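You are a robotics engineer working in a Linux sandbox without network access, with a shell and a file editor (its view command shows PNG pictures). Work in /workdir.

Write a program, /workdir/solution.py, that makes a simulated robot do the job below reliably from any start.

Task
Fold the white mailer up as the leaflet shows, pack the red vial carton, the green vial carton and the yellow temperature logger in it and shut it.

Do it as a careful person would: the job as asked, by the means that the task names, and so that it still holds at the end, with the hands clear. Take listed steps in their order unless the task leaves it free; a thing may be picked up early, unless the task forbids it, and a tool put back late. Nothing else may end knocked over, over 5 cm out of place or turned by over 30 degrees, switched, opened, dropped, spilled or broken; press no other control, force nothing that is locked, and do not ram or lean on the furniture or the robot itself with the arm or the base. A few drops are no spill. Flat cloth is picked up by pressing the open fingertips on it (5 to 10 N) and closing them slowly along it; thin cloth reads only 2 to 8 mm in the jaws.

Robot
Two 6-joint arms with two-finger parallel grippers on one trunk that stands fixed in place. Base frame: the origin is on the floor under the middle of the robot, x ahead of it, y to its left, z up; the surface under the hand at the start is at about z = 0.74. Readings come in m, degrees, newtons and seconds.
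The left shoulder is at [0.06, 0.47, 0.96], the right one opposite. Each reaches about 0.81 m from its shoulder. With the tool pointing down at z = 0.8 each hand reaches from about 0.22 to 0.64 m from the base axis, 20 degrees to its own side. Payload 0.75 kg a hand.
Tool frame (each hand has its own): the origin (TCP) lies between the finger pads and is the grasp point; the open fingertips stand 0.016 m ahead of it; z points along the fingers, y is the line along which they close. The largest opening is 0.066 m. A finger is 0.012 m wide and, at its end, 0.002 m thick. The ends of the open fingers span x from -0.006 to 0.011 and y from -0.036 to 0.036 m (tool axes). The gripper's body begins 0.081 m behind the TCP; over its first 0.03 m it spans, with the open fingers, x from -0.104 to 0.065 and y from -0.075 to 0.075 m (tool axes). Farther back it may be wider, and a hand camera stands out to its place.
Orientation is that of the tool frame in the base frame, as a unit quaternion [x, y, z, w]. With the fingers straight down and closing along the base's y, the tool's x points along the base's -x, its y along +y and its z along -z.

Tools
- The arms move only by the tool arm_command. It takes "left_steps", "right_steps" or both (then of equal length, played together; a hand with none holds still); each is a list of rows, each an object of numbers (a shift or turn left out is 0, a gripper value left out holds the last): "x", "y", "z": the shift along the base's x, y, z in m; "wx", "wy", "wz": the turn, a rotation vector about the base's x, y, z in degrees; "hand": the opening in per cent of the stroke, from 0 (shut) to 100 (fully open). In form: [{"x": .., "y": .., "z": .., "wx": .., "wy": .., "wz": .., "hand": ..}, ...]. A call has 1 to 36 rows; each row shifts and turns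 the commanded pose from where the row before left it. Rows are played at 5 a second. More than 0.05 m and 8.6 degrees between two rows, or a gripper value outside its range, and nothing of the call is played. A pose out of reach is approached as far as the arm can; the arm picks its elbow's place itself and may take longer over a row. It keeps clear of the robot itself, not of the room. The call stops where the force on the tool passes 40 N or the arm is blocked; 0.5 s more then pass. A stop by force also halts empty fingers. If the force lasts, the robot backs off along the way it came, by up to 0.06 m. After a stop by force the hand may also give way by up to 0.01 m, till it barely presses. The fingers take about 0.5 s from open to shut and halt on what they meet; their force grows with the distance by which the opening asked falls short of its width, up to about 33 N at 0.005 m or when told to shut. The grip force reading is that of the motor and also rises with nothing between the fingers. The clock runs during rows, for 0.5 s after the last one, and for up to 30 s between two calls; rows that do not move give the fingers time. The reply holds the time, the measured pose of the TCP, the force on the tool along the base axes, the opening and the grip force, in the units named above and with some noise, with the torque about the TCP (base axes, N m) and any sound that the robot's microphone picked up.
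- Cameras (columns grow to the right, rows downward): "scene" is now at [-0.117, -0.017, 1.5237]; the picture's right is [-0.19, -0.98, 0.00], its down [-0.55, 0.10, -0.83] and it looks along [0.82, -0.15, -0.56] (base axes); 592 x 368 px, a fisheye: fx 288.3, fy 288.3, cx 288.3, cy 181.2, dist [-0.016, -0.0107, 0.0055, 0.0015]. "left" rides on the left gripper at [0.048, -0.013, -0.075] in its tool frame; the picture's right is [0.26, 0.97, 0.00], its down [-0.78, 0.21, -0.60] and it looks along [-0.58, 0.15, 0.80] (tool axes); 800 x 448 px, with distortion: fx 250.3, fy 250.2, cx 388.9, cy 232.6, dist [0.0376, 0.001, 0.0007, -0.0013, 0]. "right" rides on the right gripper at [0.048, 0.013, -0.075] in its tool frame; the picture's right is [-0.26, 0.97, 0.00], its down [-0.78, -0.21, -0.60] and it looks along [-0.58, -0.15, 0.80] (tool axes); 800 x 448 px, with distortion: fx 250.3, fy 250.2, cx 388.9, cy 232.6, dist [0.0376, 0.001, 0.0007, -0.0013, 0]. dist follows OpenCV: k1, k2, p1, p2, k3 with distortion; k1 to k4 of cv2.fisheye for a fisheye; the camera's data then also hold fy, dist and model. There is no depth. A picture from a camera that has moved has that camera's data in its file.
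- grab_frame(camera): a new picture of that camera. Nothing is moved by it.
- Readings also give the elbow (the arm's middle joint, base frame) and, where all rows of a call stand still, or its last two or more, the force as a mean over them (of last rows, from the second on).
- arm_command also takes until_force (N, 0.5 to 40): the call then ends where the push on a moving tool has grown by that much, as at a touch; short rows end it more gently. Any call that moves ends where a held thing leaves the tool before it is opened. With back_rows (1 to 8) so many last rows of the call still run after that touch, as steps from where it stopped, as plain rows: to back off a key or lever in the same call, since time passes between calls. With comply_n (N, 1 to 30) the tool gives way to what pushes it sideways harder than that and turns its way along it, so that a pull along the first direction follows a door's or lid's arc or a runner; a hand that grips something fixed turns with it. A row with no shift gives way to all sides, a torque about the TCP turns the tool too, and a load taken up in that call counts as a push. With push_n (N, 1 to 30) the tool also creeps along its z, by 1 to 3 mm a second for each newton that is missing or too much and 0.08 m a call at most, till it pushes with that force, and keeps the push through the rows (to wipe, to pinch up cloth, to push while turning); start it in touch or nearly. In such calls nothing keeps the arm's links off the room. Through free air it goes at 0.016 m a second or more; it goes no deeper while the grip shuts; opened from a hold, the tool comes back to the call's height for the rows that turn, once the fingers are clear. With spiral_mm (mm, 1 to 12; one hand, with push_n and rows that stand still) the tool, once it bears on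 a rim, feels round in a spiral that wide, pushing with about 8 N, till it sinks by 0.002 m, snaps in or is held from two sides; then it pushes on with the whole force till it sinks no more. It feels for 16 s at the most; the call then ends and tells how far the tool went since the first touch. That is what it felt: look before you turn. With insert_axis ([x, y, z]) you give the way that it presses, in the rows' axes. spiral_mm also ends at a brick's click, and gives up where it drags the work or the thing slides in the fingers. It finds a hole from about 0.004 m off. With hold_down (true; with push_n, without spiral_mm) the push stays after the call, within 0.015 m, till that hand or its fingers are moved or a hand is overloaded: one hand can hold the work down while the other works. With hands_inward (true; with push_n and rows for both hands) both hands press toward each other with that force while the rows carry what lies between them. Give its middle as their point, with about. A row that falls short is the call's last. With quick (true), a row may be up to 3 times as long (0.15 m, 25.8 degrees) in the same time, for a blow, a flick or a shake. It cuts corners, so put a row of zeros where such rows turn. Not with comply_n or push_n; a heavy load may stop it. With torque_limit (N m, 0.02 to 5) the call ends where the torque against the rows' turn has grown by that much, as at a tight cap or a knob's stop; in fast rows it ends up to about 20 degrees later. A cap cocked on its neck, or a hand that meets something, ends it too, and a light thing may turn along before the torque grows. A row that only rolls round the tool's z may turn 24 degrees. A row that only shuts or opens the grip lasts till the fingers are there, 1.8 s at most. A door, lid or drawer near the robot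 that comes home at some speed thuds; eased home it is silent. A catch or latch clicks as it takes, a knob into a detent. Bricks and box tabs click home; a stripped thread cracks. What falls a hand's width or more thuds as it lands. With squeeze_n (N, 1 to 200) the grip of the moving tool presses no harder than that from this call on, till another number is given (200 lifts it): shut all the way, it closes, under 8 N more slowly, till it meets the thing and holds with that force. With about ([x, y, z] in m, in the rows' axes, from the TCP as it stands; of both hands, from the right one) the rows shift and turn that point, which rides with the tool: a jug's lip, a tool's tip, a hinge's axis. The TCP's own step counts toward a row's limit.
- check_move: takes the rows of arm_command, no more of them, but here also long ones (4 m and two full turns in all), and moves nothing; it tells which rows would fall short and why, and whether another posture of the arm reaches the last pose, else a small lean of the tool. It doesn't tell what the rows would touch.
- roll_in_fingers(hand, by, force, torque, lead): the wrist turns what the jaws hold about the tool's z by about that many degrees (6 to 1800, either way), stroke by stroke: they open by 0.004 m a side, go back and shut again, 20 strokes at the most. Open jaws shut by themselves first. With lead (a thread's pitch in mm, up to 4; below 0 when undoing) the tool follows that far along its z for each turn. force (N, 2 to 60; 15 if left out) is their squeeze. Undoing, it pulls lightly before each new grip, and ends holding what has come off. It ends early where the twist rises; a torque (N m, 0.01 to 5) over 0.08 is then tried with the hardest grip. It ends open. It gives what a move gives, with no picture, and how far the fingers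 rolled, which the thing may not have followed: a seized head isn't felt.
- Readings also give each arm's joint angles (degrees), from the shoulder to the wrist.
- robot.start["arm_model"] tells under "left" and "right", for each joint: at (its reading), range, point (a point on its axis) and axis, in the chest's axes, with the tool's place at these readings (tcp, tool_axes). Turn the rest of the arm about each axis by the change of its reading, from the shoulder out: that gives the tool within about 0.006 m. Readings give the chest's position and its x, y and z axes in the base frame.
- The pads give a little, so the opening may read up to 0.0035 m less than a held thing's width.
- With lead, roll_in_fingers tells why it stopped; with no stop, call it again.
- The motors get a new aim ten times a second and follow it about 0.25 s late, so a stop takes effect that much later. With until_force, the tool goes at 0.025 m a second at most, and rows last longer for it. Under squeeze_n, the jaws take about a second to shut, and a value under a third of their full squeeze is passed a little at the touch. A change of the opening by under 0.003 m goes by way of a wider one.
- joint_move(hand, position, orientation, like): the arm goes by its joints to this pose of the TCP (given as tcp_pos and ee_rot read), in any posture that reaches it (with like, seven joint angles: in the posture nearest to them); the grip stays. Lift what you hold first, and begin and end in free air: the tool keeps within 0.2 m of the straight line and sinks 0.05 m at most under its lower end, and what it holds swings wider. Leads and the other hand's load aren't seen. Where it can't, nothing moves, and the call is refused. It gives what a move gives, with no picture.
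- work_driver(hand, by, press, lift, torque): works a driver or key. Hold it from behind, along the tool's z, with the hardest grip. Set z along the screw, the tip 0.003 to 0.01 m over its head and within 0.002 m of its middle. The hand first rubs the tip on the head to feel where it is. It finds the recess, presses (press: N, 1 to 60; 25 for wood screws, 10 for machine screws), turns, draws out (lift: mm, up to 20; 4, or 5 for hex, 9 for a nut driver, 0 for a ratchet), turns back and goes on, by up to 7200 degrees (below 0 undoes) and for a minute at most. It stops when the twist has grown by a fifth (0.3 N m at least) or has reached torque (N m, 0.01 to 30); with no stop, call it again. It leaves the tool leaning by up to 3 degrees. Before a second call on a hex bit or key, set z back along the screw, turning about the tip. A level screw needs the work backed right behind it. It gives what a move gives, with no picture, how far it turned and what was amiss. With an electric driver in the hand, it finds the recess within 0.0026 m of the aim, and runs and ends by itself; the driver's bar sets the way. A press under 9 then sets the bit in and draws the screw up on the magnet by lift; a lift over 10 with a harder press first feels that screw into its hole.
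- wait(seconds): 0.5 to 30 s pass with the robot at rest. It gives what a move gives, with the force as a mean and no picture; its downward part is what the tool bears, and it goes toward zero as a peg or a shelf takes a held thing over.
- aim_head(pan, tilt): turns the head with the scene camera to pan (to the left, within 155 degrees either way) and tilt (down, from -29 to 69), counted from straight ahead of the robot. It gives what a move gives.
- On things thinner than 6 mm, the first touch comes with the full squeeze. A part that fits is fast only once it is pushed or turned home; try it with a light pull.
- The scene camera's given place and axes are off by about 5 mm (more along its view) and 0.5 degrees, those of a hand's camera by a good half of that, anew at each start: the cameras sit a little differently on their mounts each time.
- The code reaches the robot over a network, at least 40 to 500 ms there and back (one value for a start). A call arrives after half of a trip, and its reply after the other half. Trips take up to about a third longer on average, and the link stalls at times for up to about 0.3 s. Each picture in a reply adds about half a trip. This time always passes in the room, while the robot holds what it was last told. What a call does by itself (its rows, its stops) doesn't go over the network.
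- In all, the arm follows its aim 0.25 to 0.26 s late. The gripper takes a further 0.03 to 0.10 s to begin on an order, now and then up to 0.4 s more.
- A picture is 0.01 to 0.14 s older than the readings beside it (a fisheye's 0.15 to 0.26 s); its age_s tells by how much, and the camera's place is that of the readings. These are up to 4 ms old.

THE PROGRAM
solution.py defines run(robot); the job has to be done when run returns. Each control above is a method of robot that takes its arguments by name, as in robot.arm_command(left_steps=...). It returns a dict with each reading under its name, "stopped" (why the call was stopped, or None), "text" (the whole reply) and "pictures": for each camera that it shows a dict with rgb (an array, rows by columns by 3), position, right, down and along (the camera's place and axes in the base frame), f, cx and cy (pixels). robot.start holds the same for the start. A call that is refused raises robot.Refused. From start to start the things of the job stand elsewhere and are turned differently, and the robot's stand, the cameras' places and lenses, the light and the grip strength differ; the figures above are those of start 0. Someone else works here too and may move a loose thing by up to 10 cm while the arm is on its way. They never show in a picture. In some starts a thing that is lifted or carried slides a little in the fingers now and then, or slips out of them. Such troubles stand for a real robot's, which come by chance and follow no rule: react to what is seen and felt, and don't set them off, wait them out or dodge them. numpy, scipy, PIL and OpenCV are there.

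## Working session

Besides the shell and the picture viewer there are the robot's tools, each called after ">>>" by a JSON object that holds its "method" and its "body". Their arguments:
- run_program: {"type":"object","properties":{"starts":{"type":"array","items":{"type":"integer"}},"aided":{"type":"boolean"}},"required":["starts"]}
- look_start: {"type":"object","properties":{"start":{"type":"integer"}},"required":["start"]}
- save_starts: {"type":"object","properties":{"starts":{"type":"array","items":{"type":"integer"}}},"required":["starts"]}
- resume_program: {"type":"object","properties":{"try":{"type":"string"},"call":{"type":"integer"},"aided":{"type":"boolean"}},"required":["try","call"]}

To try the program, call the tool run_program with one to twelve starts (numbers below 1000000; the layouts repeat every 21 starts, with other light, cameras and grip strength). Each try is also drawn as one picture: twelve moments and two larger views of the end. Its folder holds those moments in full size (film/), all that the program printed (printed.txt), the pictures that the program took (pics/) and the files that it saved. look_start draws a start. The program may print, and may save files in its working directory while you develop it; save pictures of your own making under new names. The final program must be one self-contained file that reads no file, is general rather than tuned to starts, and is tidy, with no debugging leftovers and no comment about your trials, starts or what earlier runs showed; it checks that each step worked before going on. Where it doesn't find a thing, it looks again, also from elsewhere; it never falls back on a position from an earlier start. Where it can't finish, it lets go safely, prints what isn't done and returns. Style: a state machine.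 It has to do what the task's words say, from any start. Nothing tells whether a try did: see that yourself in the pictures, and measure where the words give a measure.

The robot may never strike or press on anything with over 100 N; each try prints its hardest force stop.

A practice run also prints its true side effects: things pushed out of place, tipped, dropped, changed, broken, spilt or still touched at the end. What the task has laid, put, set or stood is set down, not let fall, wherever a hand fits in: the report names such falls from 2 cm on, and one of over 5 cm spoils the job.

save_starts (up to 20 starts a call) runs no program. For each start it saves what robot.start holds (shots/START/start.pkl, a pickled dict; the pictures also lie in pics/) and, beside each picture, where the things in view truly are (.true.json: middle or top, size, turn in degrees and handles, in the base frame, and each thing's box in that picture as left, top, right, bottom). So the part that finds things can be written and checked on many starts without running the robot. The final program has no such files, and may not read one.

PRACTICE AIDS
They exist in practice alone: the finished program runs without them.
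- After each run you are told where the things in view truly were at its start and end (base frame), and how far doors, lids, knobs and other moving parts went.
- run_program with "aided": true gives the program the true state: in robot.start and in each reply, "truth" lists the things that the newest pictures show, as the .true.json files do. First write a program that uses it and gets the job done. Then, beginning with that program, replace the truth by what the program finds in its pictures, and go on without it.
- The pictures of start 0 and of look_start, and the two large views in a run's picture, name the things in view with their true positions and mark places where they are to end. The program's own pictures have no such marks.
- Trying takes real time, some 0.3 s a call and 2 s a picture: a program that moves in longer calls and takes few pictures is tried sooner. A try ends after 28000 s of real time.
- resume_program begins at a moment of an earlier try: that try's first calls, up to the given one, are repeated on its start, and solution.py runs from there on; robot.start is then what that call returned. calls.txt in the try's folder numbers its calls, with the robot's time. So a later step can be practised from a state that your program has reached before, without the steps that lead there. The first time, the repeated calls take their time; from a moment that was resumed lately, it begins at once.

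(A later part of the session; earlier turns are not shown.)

>>> {"method": "run_program", "body": {"starts": [105,109,114,115,116], "aided": true}}

```text
start 105: the program ran to its end; ended at 776 s after 513 calls; force stops 0; side effects: mailer is still touched; picture: runs/108_start105/film.png
truly, at the start (base frame, m): white mailer middle [0.323, -0.028, 0.741], turned -106.0 degrees; red vial carton middle [0.319, 0.277, 0.756], turned -115.0 degrees; white mailer inside top [0.327, -0.029, 0.743], turned -106.0 degrees; green vial carton middle [0.436, 0.258, 0.756], turned -93.0 degrees; yellow temperature logger middle [0.35, -0.436, 0.749], turned -130.0 degrees; white mailer right back ear middle [0.372, -0.16, 0.741], turned to 0.0 degrees (shut 90.0, open 0.0); white mailer left inner wall middle [0.377, 0.159, 0.741], turned to 0.0 degrees (shut 90.0, open 0.0); white mailer left wall top middle [0.367, 0.126, 0.741], turned to 0.0 degrees (shut 90.0, open 0.0); white mailer right lid wing middle [0.456, -0.176, 0.741], turned to 0.0 degrees (shut 90.0, open 0.0); white mailer right outer wall middle [0.288, -0.148, 0.741], turned to -0.0 degrees (shut 90.0, open 0.0); white mailer left outer wall middle [0.358, 0.092, 0.741], turned to -0.0 degrees (shut 90.0, open 0.0); white mailer right wall top middle [0.278, -0.181, 0.741], turned to 0.0 degrees (shut 90.0, open 0.0); white mailer back wall middle [0.405, -0.051, 0.741], turned to -0.0 degrees (shut 90.0, open 0.0); white mailer left front ear middle [0.274, 0.105, 0.741], turned to -0.0 degrees (shut 90.0, open 0.0); white mailer right inner wall middle [0.269, -0.214, 0.741], turned to 0.0 degrees (shut 90.0, open 0.0); white mailer lid middle [0.486, -0.075, 0.741], turned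 to -0.0 degrees (shut 90.0, open 0.0)
truly, at the end (base frame, m): white mailer middle [0.381, -0.036, 0.741], turned -91.0 degrees; red vial carton middle [0.271, 0.328, 0.756], turned -89.0 degrees; white mailer inside top [0.385, -0.037, 0.743], turned -91.0 degrees; green vial carton middle [0.509, 0.33, 0.756], turned -89.0 degrees; yellow temperature logger middle [0.355, -0.457, 0.749], turned -179.0 degrees; white mailer right inner wall middle [0.38, -0.123, 0.775], turned to 99.4 degrees (shut 90.0, open 0.0); white mailer right front ear middle [0.349, -0.126, 0.772], turned to 89.5 degrees (shut 90.0, open 0.0); white mailer right back ear middle [0.411, -0.127, 0.773], turned to 89.5 degrees (shut 90.0, open 0.0); white mailer right wall top middle [0.38, -0.127, 0.805], turned to 79.9 degrees (shut 90.0, open 0.0); white mailer front wall middle [0.327, -0.036, 0.773], turned to 89.9 degrees (shut 90.0, open 0.0); white mailer back wall middle [0.436, -0.037, 0.773], turned to 87.7 degrees (shut 90.0, open 0.0); white mailer left inner wall middle [0.382, 0.05, 0.775], turned to 99.0 degrees (shut 90.0, open 0.0); white mailer lid middle [0.473, -0.038, 0.843], turned to -40.6 degrees (shut 90.0, open 0.0); white mailer left outer wall middle [0.383, 0.057, 0.773], turned to 89.6 degrees (shut 90.0, open 0.0); white mailer right lid wing middle [0.471, -0.143, 0.843], turned to 0.9 degrees (shut 90.0, open 0.0); white mailer left wall top middle [0.382, 0.054, 0.805], turned to 80.3 degrees (shut 90.0, open 0.0)
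truly, parts that move: white mailer right back ear turns from 90 (shut) to 0 (open) degrees: 0 at the start, -74.2 to 172 on the way, 89.5 at the end; white mailer left inner wall turns from 90 (shut) to 0 (open) degrees: 0 at the start, -0.1 to 110.2 on the way, 99 at the end; white mailer left wall top turns from 90 (shut) to 0 (open) degrees: 0 at the start, -0.1 to 98.2 on the way, 80.3 at the end; white mailer right lid wing turns from 90 (shut) to 0 (open) degrees: 0 at the start, 0 to 4.2 on the way, 0.9 at the end; white mailer right outer wall turns from 90 (shut) to 0 (open) degrees: -0 at the start, -3.2 to 90.3 on the way, 89.6 at the end; white mailer left outer wall turns from 90 (shut) to 0 (open) degrees: -0 at the start, -0.1 to 90.3 on the way, 89.6 at the end; white mailer right wall top turns from 90 (shut) to 0 (open) degrees: 0 at the start, -0.3 to 98.2 on the way, 79.9 at the end; white mailer back wall turns from 90 (shut) to 0 (open) degrees: -0 at the start, -0 to 162.1 on the way, 87.7 at the end
END set sides 513 Rbe=90 Linner=99 Ltop=80 Rwing=1 Router=90 Louter=90 Rtop=80 back=88 Lfe=90 Rinner=99 lid=-41 Rfe=90 tuck=-1 front=90 Lbe=90 Lwing=4 cpu 34

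start 109: the program ran to its end; ended at 926 s after 672 calls; force stops 3, the hardest at 40 N; side effects: mailer is still touched; picture: runs/108_start109/film.png
truly, at the start (base frame, m): white mailer middle [0.333, -0.034, 0.741], turned -121.0 degrees; red vial carton middle [0.332, 0.261, 0.756], turned -115.0 degrees; white mailer inside top [0.336, -0.036, 0.743], turned -121.0 degrees; green vial carton middle [0.44, 0.279, 0.756], turned -54.0 degrees; yellow temperature logger middle [0.31, -0.356, 0.749], turned -87.0 degrees; white mailer left inner wall middle [0.432, 0.133, 0.741], turned to 0.0 degrees (shut 90.0, open 0.0); white mailer left front ear middle [0.319, 0.107, 0.741], turned to -0.0 degrees (shut 90.0, open 0.0); white mailer left wall top middle [0.415, 0.103, 0.741], turned to 0.0 degrees (shut 90.0, open 0.0); white mailer left outer wall middle [0.397, 0.073, 0.741], turned to -0.0 degrees (shut 90.0, open 0.0); white mailer back wall middle [0.407, -0.078, 0.741], turned to -0.0 degrees (shut 90.0, open 0.0); white mailer right back ear middle [0.347, -0.175, 0.741], turned to 0.0 degrees (shut 90.0, open 0.0); white mailer right outer wall middle [0.269, -0.141, 0.741], turned to -0.0 degrees (shut 90.0, open 0.0); white mailer right wall top middle [0.251, -0.171, 0.741], turned to 0.0 degrees (shut 90.0, open 0.0); white mailer front wall middle [0.26, 0.01, 0.741], turned to 0.0 degrees (shut 90.0, open 0.0); white mailer lid middle [0.479, -0.121, 0.741], turned to -0.0 degrees (shut 90.0, open 0.0); white mailer right lid wing middle [0.425, -0.211, 0.741], turned to 0.0 degrees (shut 90.0, open 0.0)
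truly, at the end (base frame, m): white mailer middle [0.388, -0.041, 0.741], turned -93.0 degrees; red vial carton middle [0.264, 0.311, 0.756], turned 0.0 degrees; white mailer inside top [0.392, -0.041, 0.743], turned -93.0 degrees; green vial carton middle [0.517, 0.322, 0.756], turned -90.0 degrees; yellow temperature logger middle [0.275, -0.404, 0.749], turned -90.0 degrees; white mailer right inner wall middle [0.384, -0.128, 0.774], turned to 96.3 degrees (shut 90.0, open 0.0); white mailer right outer wall middle [0.384, -0.135, 0.773], turned to 89.6 degrees (shut 90.0, open 0.0); white mailer right front ear middle [0.354, -0.13, 0.771], turned to 89.5 degrees (shut 90.0, open 0.0); white mailer right back ear middle [0.414, -0.133, 0.772], turned to 89.5 degrees (shut 90.0, open 0.0); white mailer right wall top middle [0.384, -0.131, 0.805], turned to 83.0 degrees (shut 90.0, open 0.0); white mailer front wall middle [0.335, -0.039, 0.773], turned to 90.9 degrees (shut 90.0, open 0.0); white mailer back wall middle [0.443, -0.044, 0.773], turned to 88.9 degrees (shut 90.0, open 0.0); white mailer left inner wall middle [0.392, 0.045, 0.775], turned to 98.9 degrees (shut 90.0, open 0.0); white mailer lid middle [0.48, -0.046, 0.842], turned to -43.4 degrees (shut 90.0, open 0.0); white mailer right lid wing middle [0.475, -0.151, 0.842], turned to 1.0 degrees (shut 90.0, open 0.0); white mailer left outer wall middle [0.393, 0.052, 0.773], turned to 89.6 degrees (shut 90.0, open 0.0)
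truly, parts that move: white mailer left inner wall turns from 90 (shut) to 0 (open) degrees: 0 at the start, -0.1 to 108.7 on the way, 98.9 at the end; white mailer left front ear turns from 90 (shut) to 0 (open) degrees: -0 at the start, -77.4 to 172 on the way, 89.5 at the end; white mailer left wall top turns from 90 (shut) to 0 (open) degrees: 0 at the start, -0.1 to 98 on the way, 80.3 at the end; white mailer left outer wall turns from 90 (shut) to 0 (open) degrees: -0 at the start, -0.4 to 90.3 on the way, 89.6 at the end; white mailer back wall turns from 90 (shut) to 0 (open) degrees: -0 at the start, -0.1 to 162.1 on the way, 88.9 at the end; white mailer right back ear turns from 90 (shut) to 0 (open) degrees: 0 at the start, -75.8 to 172 on the way, 89.5 at the end; white mailer right outer wall turns from 90 (shut) to 0 (open) degrees: -0 at the start, -4.2 to 90.4 on the way, 89.6 at the end; white mailer right wall top turns from 90 (shut) to 0 (open) degrees: 0 at the start, -0.5 to 98.9 on the way, 83 at the end
back wall: the red vial carton is not held properly
@77 right side: stopped in row 3 (right hand): the force on the tool passed its limit at 40 N
@495 right side: stopped in row 3 (right hand): the force on the tool passed its limit at 40 N
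@524 right side: stopped in row 7 (right hand): the force on the tool passed its limit at 40 N
@554 END set sides 672 Linner=99 Lfe=90 Ltop=80 Louter=90 back=89 Rbe=90 Router=90 Rtop=83 front=91 lid=-43 Rwing=1 Rinner=96 Lbe=90 tuck=-1 Lwing=3 Rfe=90 cpu 62

start 114: the program ran to its end; ended at 708 s after 552 calls; force stops 0; side effects: mailer is still touched; picture: runs/108_start114/film.png
truly, at the start (base frame, m): white mailer middle [0.328, -0.036, 0.741], turned -112.0 degrees; red vial carton middle [0.37, 0.25, 0.756], turned -116.0 degrees; white mailer inside top [0.332, -0.037, 0.743], turned -112.0 degrees; green vial carton middle [0.484, 0.282, 0.756], turned -93.0 degrees; yellow temperature logger middle [0.452, -0.354, 0.749], turned -72.0 degrees; white mailer left front ear middle [0.294, 0.101, 0.741], turned to -0.0 degrees (shut 90.0, open 0.0); white mailer left wall top middle [0.389, 0.112, 0.741], turned to 0.0 degrees (shut 90.0, open 0.0); white mailer left outer wall middle [0.376, 0.08, 0.741], turned to -0.0 degrees (shut 90.0, open 0.0); white mailer left inner wall middle [0.402, 0.144, 0.741], turned to 0.0 degrees (shut 90.0, open 0.0); white mailer left back ear middle [0.449, 0.037, 0.741], turned to 0.0 degrees (shut 90.0, open 0.0); white mailer front wall middle [0.25, -0.003, 0.741], turned to 0.0 degrees (shut 90.0, open 0.0); white mailer right outer wall middle [0.281, -0.151, 0.741], turned to -0.0 degrees (shut 90.0, open 0.0); white mailer right back ear middle [0.363, -0.173, 0.741], turned to 0.0 degrees (shut 90.0, open 0.0); white mailer back wall middle [0.408, -0.069, 0.741], turned to -0.0 degrees (shut 90.0, open 0.0); white mailer right wall top middle [0.267, -0.184, 0.741], turned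 to 0.0 degrees (shut 90.0, open 0.0); white mailer right inner wall middle [0.254, -0.215, 0.741], turned to 0.0 degrees (shut 90.0, open 0.0)
truly, at the end (base frame, m): white mailer middle [0.381, -0.042, 0.741], turned -93.0 degrees; red vial carton middle [0.275, 0.319, 0.756], turned -90.0 degrees; white mailer inside top [0.385, -0.042, 0.743], turned -93.0 degrees; green vial carton middle [0.513, 0.322, 0.756], turned -90.0 degrees; yellow temperature logger middle [0.509, -0.404, 0.749], turned -91.0 degrees; white mailer right inner wall middle [0.377, -0.128, 0.775], turned to 99.5 degrees (shut 90.0, open 0.0); white mailer right outer wall middle [0.377, -0.135, 0.773], turned to 89.6 degrees (shut 90.0, open 0.0); white mailer right front ear middle [0.347, -0.131, 0.771], turned to 89.5 degrees (shut 90.0, open 0.0); white mailer right back ear middle [0.408, -0.134, 0.772], turned to 89.5 degrees (shut 90.0, open 0.0); white mailer right wall top middle [0.377, -0.132, 0.805], turned to 79.8 degrees (shut 90.0, open 0.0); white mailer front wall middle [0.327, -0.039, 0.773], turned to 90.5 degrees (shut 90.0, open 0.0); white mailer back wall middle [0.436, -0.045, 0.773], turned to 88.0 degrees (shut 90.0, open 0.0); white mailer left inner wall middle [0.385, 0.044, 0.775], turned to 99.6 degrees (shut 90.0, open 0.0); white mailer lid middle [0.476, -0.047, 0.839], turned to -46.3 degrees (shut 90.0, open 0.0); white mailer right lid wing middle [0.471, -0.152, 0.84], turned to 0.9 degrees (shut 90.0, open 0.0); white mailer left outer wall middle [0.386, 0.051, 0.773], turned to 89.6 degrees (shut 90.0, open 0.0)
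truly, parts that move: white mailer left front ear turns from 90 (shut) to 0 (open) degrees: -0 at the start, -77.4 to 172 on the way, 89.5 at the end; white mailer left wall top turns from 90 (shut) to 0 (open) degrees: 0 at the start, -0.1 to 98.2 on the way, 79.7 at the end; white mailer left outer wall turns from 90 (shut) to 0 (open) degrees: -0 at the start, -0.1 to 90.3 on the way, 89.6 at the end; white mailer left inner wall turns from 90 (shut) to 0 (open) degrees: 0 at the start, -0.1 to 109.9 on the way, 99.6 at the end; white mailer left back ear turns from 90 (shut) to 0 (open) degrees: 0 at the start, -75.2 to 172 on the way, 89.5 at the end; white mailer front wall turns from 90 (shut) to 0 (open) degrees: 0 at the start, 0 to 163 on the way, 90.5 at the end; white mailer right outer wall turns from 90 (shut) to 0 (open) degrees: -0 at the start, -2.7 to 90.3 on the way, 89.6 at the end; white mailer right back ear turns from 90 (shut) to 0 (open) degrees: 0 at the start, -75.2 to 172 on the way, 89.5 at the end
back wall: the yellow temperature logger is not held properly
@127 END set sides 552 Lfe=90 Ltop=80 Louter=90 Linner=100 Lbe=90 front=90 Router=90 Rbe=90 back=88 Rtop=80 Rinner=100 Rwing=1 lid=-46 Rfe=90 Lwing=6 tuck=-1 cpu 37

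start 115: the program ran to its end; ended at 723 s after 550 calls; force stops 1, the hardest at 46 N; side effects: mailer is still touched; picture: runs/108_start115/film.png
truly, at the start (base frame, m): white mailer middle [0.295, -0.059, 0.741], turned -104.0 degrees; red vial carton middle [0.304, 0.249, 0.756], turned -121.0 degrees; white mailer inside top [0.299, -0.06, 0.743], turned -104.0 degrees; green vial carton middle [0.417, 0.26, 0.756], turned -78.0 degrees; yellow temperature logger middle [0.429, -0.432, 0.749], turned -84.0 degrees; white mailer right lid wing middle [0.433, -0.203, 0.741], turned to 0.0 degrees (shut 90.0, open 0.0); white mailer right back ear middle [0.348, -0.19, 0.741], turned to 0.0 degrees (shut 90.0, open 0.0); white mailer lid middle [0.459, -0.101, 0.741], turned to -0.0 degrees (shut 90.0, open 0.0); white mailer tuck flap middle [0.537, -0.121, 0.741], turned to -0.0 degrees (shut 90.0, open 0.0); white mailer back wall middle [0.378, -0.08, 0.741], turned to -0.0 degrees (shut 90.0, open 0.0); white mailer right wall top middle [0.255, -0.214, 0.741], turned to 0.0 degrees (shut 90.0, open 0.0); white mailer right outer wall middle [0.264, -0.18, 0.741], turned to -0.0 degrees (shut 90.0, open 0.0); white mailer right inner wall middle [0.247, -0.247, 0.741], turned to 0.0 degrees (shut 90.0, open 0.0); white mailer left front ear middle [0.241, 0.072, 0.741], turned to -0.0 degrees (shut 90.0, open 0.0); white mailer left outer wall middle [0.326, 0.062, 0.741], turned to -0.0 degrees (shut 90.0, open 0.0); white mailer left wall top middle [0.334, 0.096, 0.741], turned to 0.0 degrees (shut 90.0, open 0.0)
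truly, at the end (base frame, m): white mailer middle [0.382, -0.037, 0.741], turned -92.0 degrees; red vial carton middle [0.251, 0.312, 0.756], turned 180.0 degrees; white mailer inside top [0.386, -0.037, 0.743], turned -92.0 degrees; green vial carton middle [0.506, 0.326, 0.756], turned -90.0 degrees; yellow temperature logger middle [0.421, -0.461, 0.749], turned 180.0 degrees; white mailer right inner wall middle [0.378, -0.123, 0.775], turned to 99.6 degrees (shut 90.0, open 0.0); white mailer right front ear middle [0.349, -0.126, 0.771], turned to 89.5 degrees (shut 90.0, open 0.0); white mailer right back ear middle [0.41, -0.128, 0.773], turned to 89.5 degrees (shut 90.0, open 0.0); white mailer right wall top middle [0.378, -0.127, 0.805], turned to 79.6 degrees (shut 90.0, open 0.0); white mailer front wall middle [0.328, -0.035, 0.773], turned to 91.1 degrees (shut 90.0, open 0.0); white mailer back wall middle [0.437, -0.039, 0.773], turned to 87.0 degrees (shut 90.0, open 0.0); white mailer left inner wall middle [0.385, 0.05, 0.775], turned to 99.7 degrees (shut 90.0, open 0.0); white mailer lid middle [0.478, -0.04, 0.84], turned to -44.7 degrees (shut 90.0, open 0.0); white mailer left outer wall middle [0.385, 0.057, 0.773], turned to 89.6 degrees (shut 90.0, open 0.0); white mailer right lid wing middle [0.474, -0.145, 0.84], turned to 1.1 degrees (shut 90.0, open 0.0); white mailer left wall top middle [0.385, 0.054, 0.805], turned to 79.5 degrees (shut 90.0, open 0.0)
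truly, parts that move: white mailer right lid wing turns from 90 (shut) to 0 (open) degrees: 0 at the start, 0 to 10.7 on the way, 1.1 at the end; white mailer right back ear turns from 90 (shut) to 0 (open) degrees: 0 at the start, -74.4 to 172 on the way, 89.5 at the end; white mailer lid turns from 90 (shut) to 0 (open) degrees: -0 at the start, -91.3 to 1.8 on the way, -44.7 at the end; white mailer tuck flap turns from 90 (shut) to 0 (open) degrees: -0 at the start, -1.3 to -0 on the way, -1 at the end; white mailer back wall turns from 90 (shut) to 0 (open) degrees: -0 at the start, -0 to 161.7 on the way, 87 at the end; white mailer right wall top turns from 90 (shut) to 0 (open) degrees: 0 at the start, -0.2 to 98 on the way, 79.6 at the end; white mailer right outer wall turns from 90 (shut) to 0 (open) degrees: -0 at the start, -3.7 to 90.3 on the way, 89.6 at the end; white mailer right inner wall turns from 90 (shut) to 0 (open) degrees: 0 at the start, 0 to 109.6 on the way, 99.6 at the end
front wall: stopped in row 3 (left hand): the force on the tool passed its limit at 46 N
@277 END set sides 550 Rwing=1 Rbe=90 lid=-45 tuck=-1 back=87 Rtop=80 Router=90 Rinner=100 Lfe=90 Louter=90 Ltop=80 Lwing=3 Linner=100 Lbe=90 front=91 Rfe=90 cpu 38

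start 116: the program ran to its end; ended at 741 s after 519 calls; force stops 0; side effects: mailer is still touched; mailer right inner is still touched; picture: runs/108_start116/film.png
truly, at the start (base frame, m): white mailer middle [0.29, -0.01, 0.741], turned -104.0 degrees; red vial carton middle [0.209, 0.269, 0.756], turned -80.0 degrees; white mailer inside top [0.294, -0.011, 0.743], turned -104.0 degrees; green vial carton middle [0.331, 0.273, 0.756], turned -120.0 degrees; yellow temperature logger middle [0.456, -0.373, 0.749], turned -79.0 degrees; white mailer left inner wall middle [0.336, 0.179, 0.741], turned to 0.0 degrees (shut 90.0, open 0.0); white mailer left wall top middle [0.328, 0.145, 0.741], turned to 0.0 degrees (shut 90.0, open 0.0); white mailer left outer wall middle [0.319, 0.111, 0.741], turned to -0.0 degrees (shut 90.0, open 0.0); white mailer left back ear middle [0.398, 0.081, 0.741], turned to 0.0 degrees (shut 90.0, open 0.0); white mailer left front ear middle [0.235, 0.12, 0.741], turned to -0.0 degrees (shut 90.0, open 0.0); white mailer right outer wall middle [0.26, -0.131, 0.741], turned to -0.0 degrees (shut 90.0, open 0.0); white mailer left lid wing middle [0.479, 0.052, 0.741], turned to 0.0 degrees (shut 90.0, open 0.0); white mailer right wall top middle [0.252, -0.165, 0.741], turned to 0.0 degrees (shut 90.0, open 0.0); white mailer right back ear middle [0.344, -0.14, 0.741], turned to 0.0 degrees (shut 90.0, open 0.0); white mailer right front ear middle [0.181, -0.101, 0.741], turned to -0.0 degrees (shut 90.0, open 0.0); white mailer right inner wall middle [0.244, -0.199, 0.741], turned to 0.0 degrees (shut 90.0, open 0.0)
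truly, at the end (base frame, m): white mailer middle [0.382, -0.039, 0.741], turned -90.0 degrees; red vial carton middle [0.253, 0.316, 0.756], turned 1.0 degrees; white mailer inside top [0.386, -0.039, 0.743], turned -90.0 degrees; green vial carton middle [0.507, 0.328, 0.756], turned -89.0 degrees; yellow temperature logger middle [0.51, -0.399, 0.749], turned -90.0 degrees; white mailer right inner wall middle [0.382, -0.126, 0.775], turned to 99.6 degrees (shut 90.0, open 0.0); white mailer right front ear middle [0.352, -0.129, 0.771], turned to 89.5 degrees (shut 90.0, open 0.0); white mailer right back ear middle [0.414, -0.13, 0.773], turned to 89.5 degrees (shut 90.0, open 0.0); white mailer right wall top middle [0.382, -0.13, 0.805], turned to 79.7 degrees (shut 90.0, open 0.0); white mailer front wall middle [0.329, -0.039, 0.773], turned to 91.2 degrees (shut 90.0, open 0.0); white mailer back wall middle [0.438, -0.04, 0.773], turned to 87.0 degrees (shut 90.0, open 0.0); white mailer lid middle [0.478, -0.04, 0.84], turned to -44.5 degrees (shut 90.0, open 0.0); white mailer right lid wing middle [0.477, -0.145, 0.84], turned to 1.0 degrees (shut 90.0, open 0.0); white mailer left outer wall middle [0.383, 0.054, 0.773], turned to 89.6 degrees (shut 90.0, open 0.0); white mailer left wall top middle [0.383, 0.051, 0.805], turned to 80.3 degrees (shut 90.0, open 0.0); white mailer left lid wing middle [0.478, 0.065, 0.841], turned to 3.8 degrees (shut 90.0, open 0.0)
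truly, parts that move: white mailer left inner wall turns from 90 (shut) to 0 (open) degrees: 0 at the start, -0.1 to 109.5 on the way, 99 at the end; white mailer left wall top turns from 90 (shut) to 0 (open) degrees: 0 at the start, -0.1 to 98.7 on the way, 80.3 at the end; white mailer left outer wall turns from 90 (shut) to 0 (open) degrees: -0 at the start, -0.1 to 90.3 on the way, 89.6 at the end; white mailer left back ear turns from 90 (shut) to 0 (open) degrees: 0 at the start, -73.9 to 172 on the way, 89.5 at the end; white mailer left front ear turns from 90 (shut) to 0 (open) degrees: -0 at the start, -77.4 to 172 on the way, 89.5 at the end; white mailer right outer wall turns from 90 (shut) to 0 (open) degrees: -0 at the start, -3.7 to 90.3 on the way, 89.7 at the end; white mailer left lid wing turns from 90 (shut) to 0 (open) degrees: 0 at the start, -14.4 to 24.4 on the way, 3.8 at the end; white mailer right wall top turns from 90 (shut) to 0 (open) degrees: 0 at the start, -0.2 to 98 on the way, 79.7 at the end
END set sides 519 Linner=99 Ltop=80 Louter=90 Lbe=90 Lfe=90 Router=90 Lwing=4 Rtop=80 Rbe=90 Rfe=90 Rinner=100 back=87 front=91 Rwing=1 lid=-44 tuck=-1 cpu 31
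```

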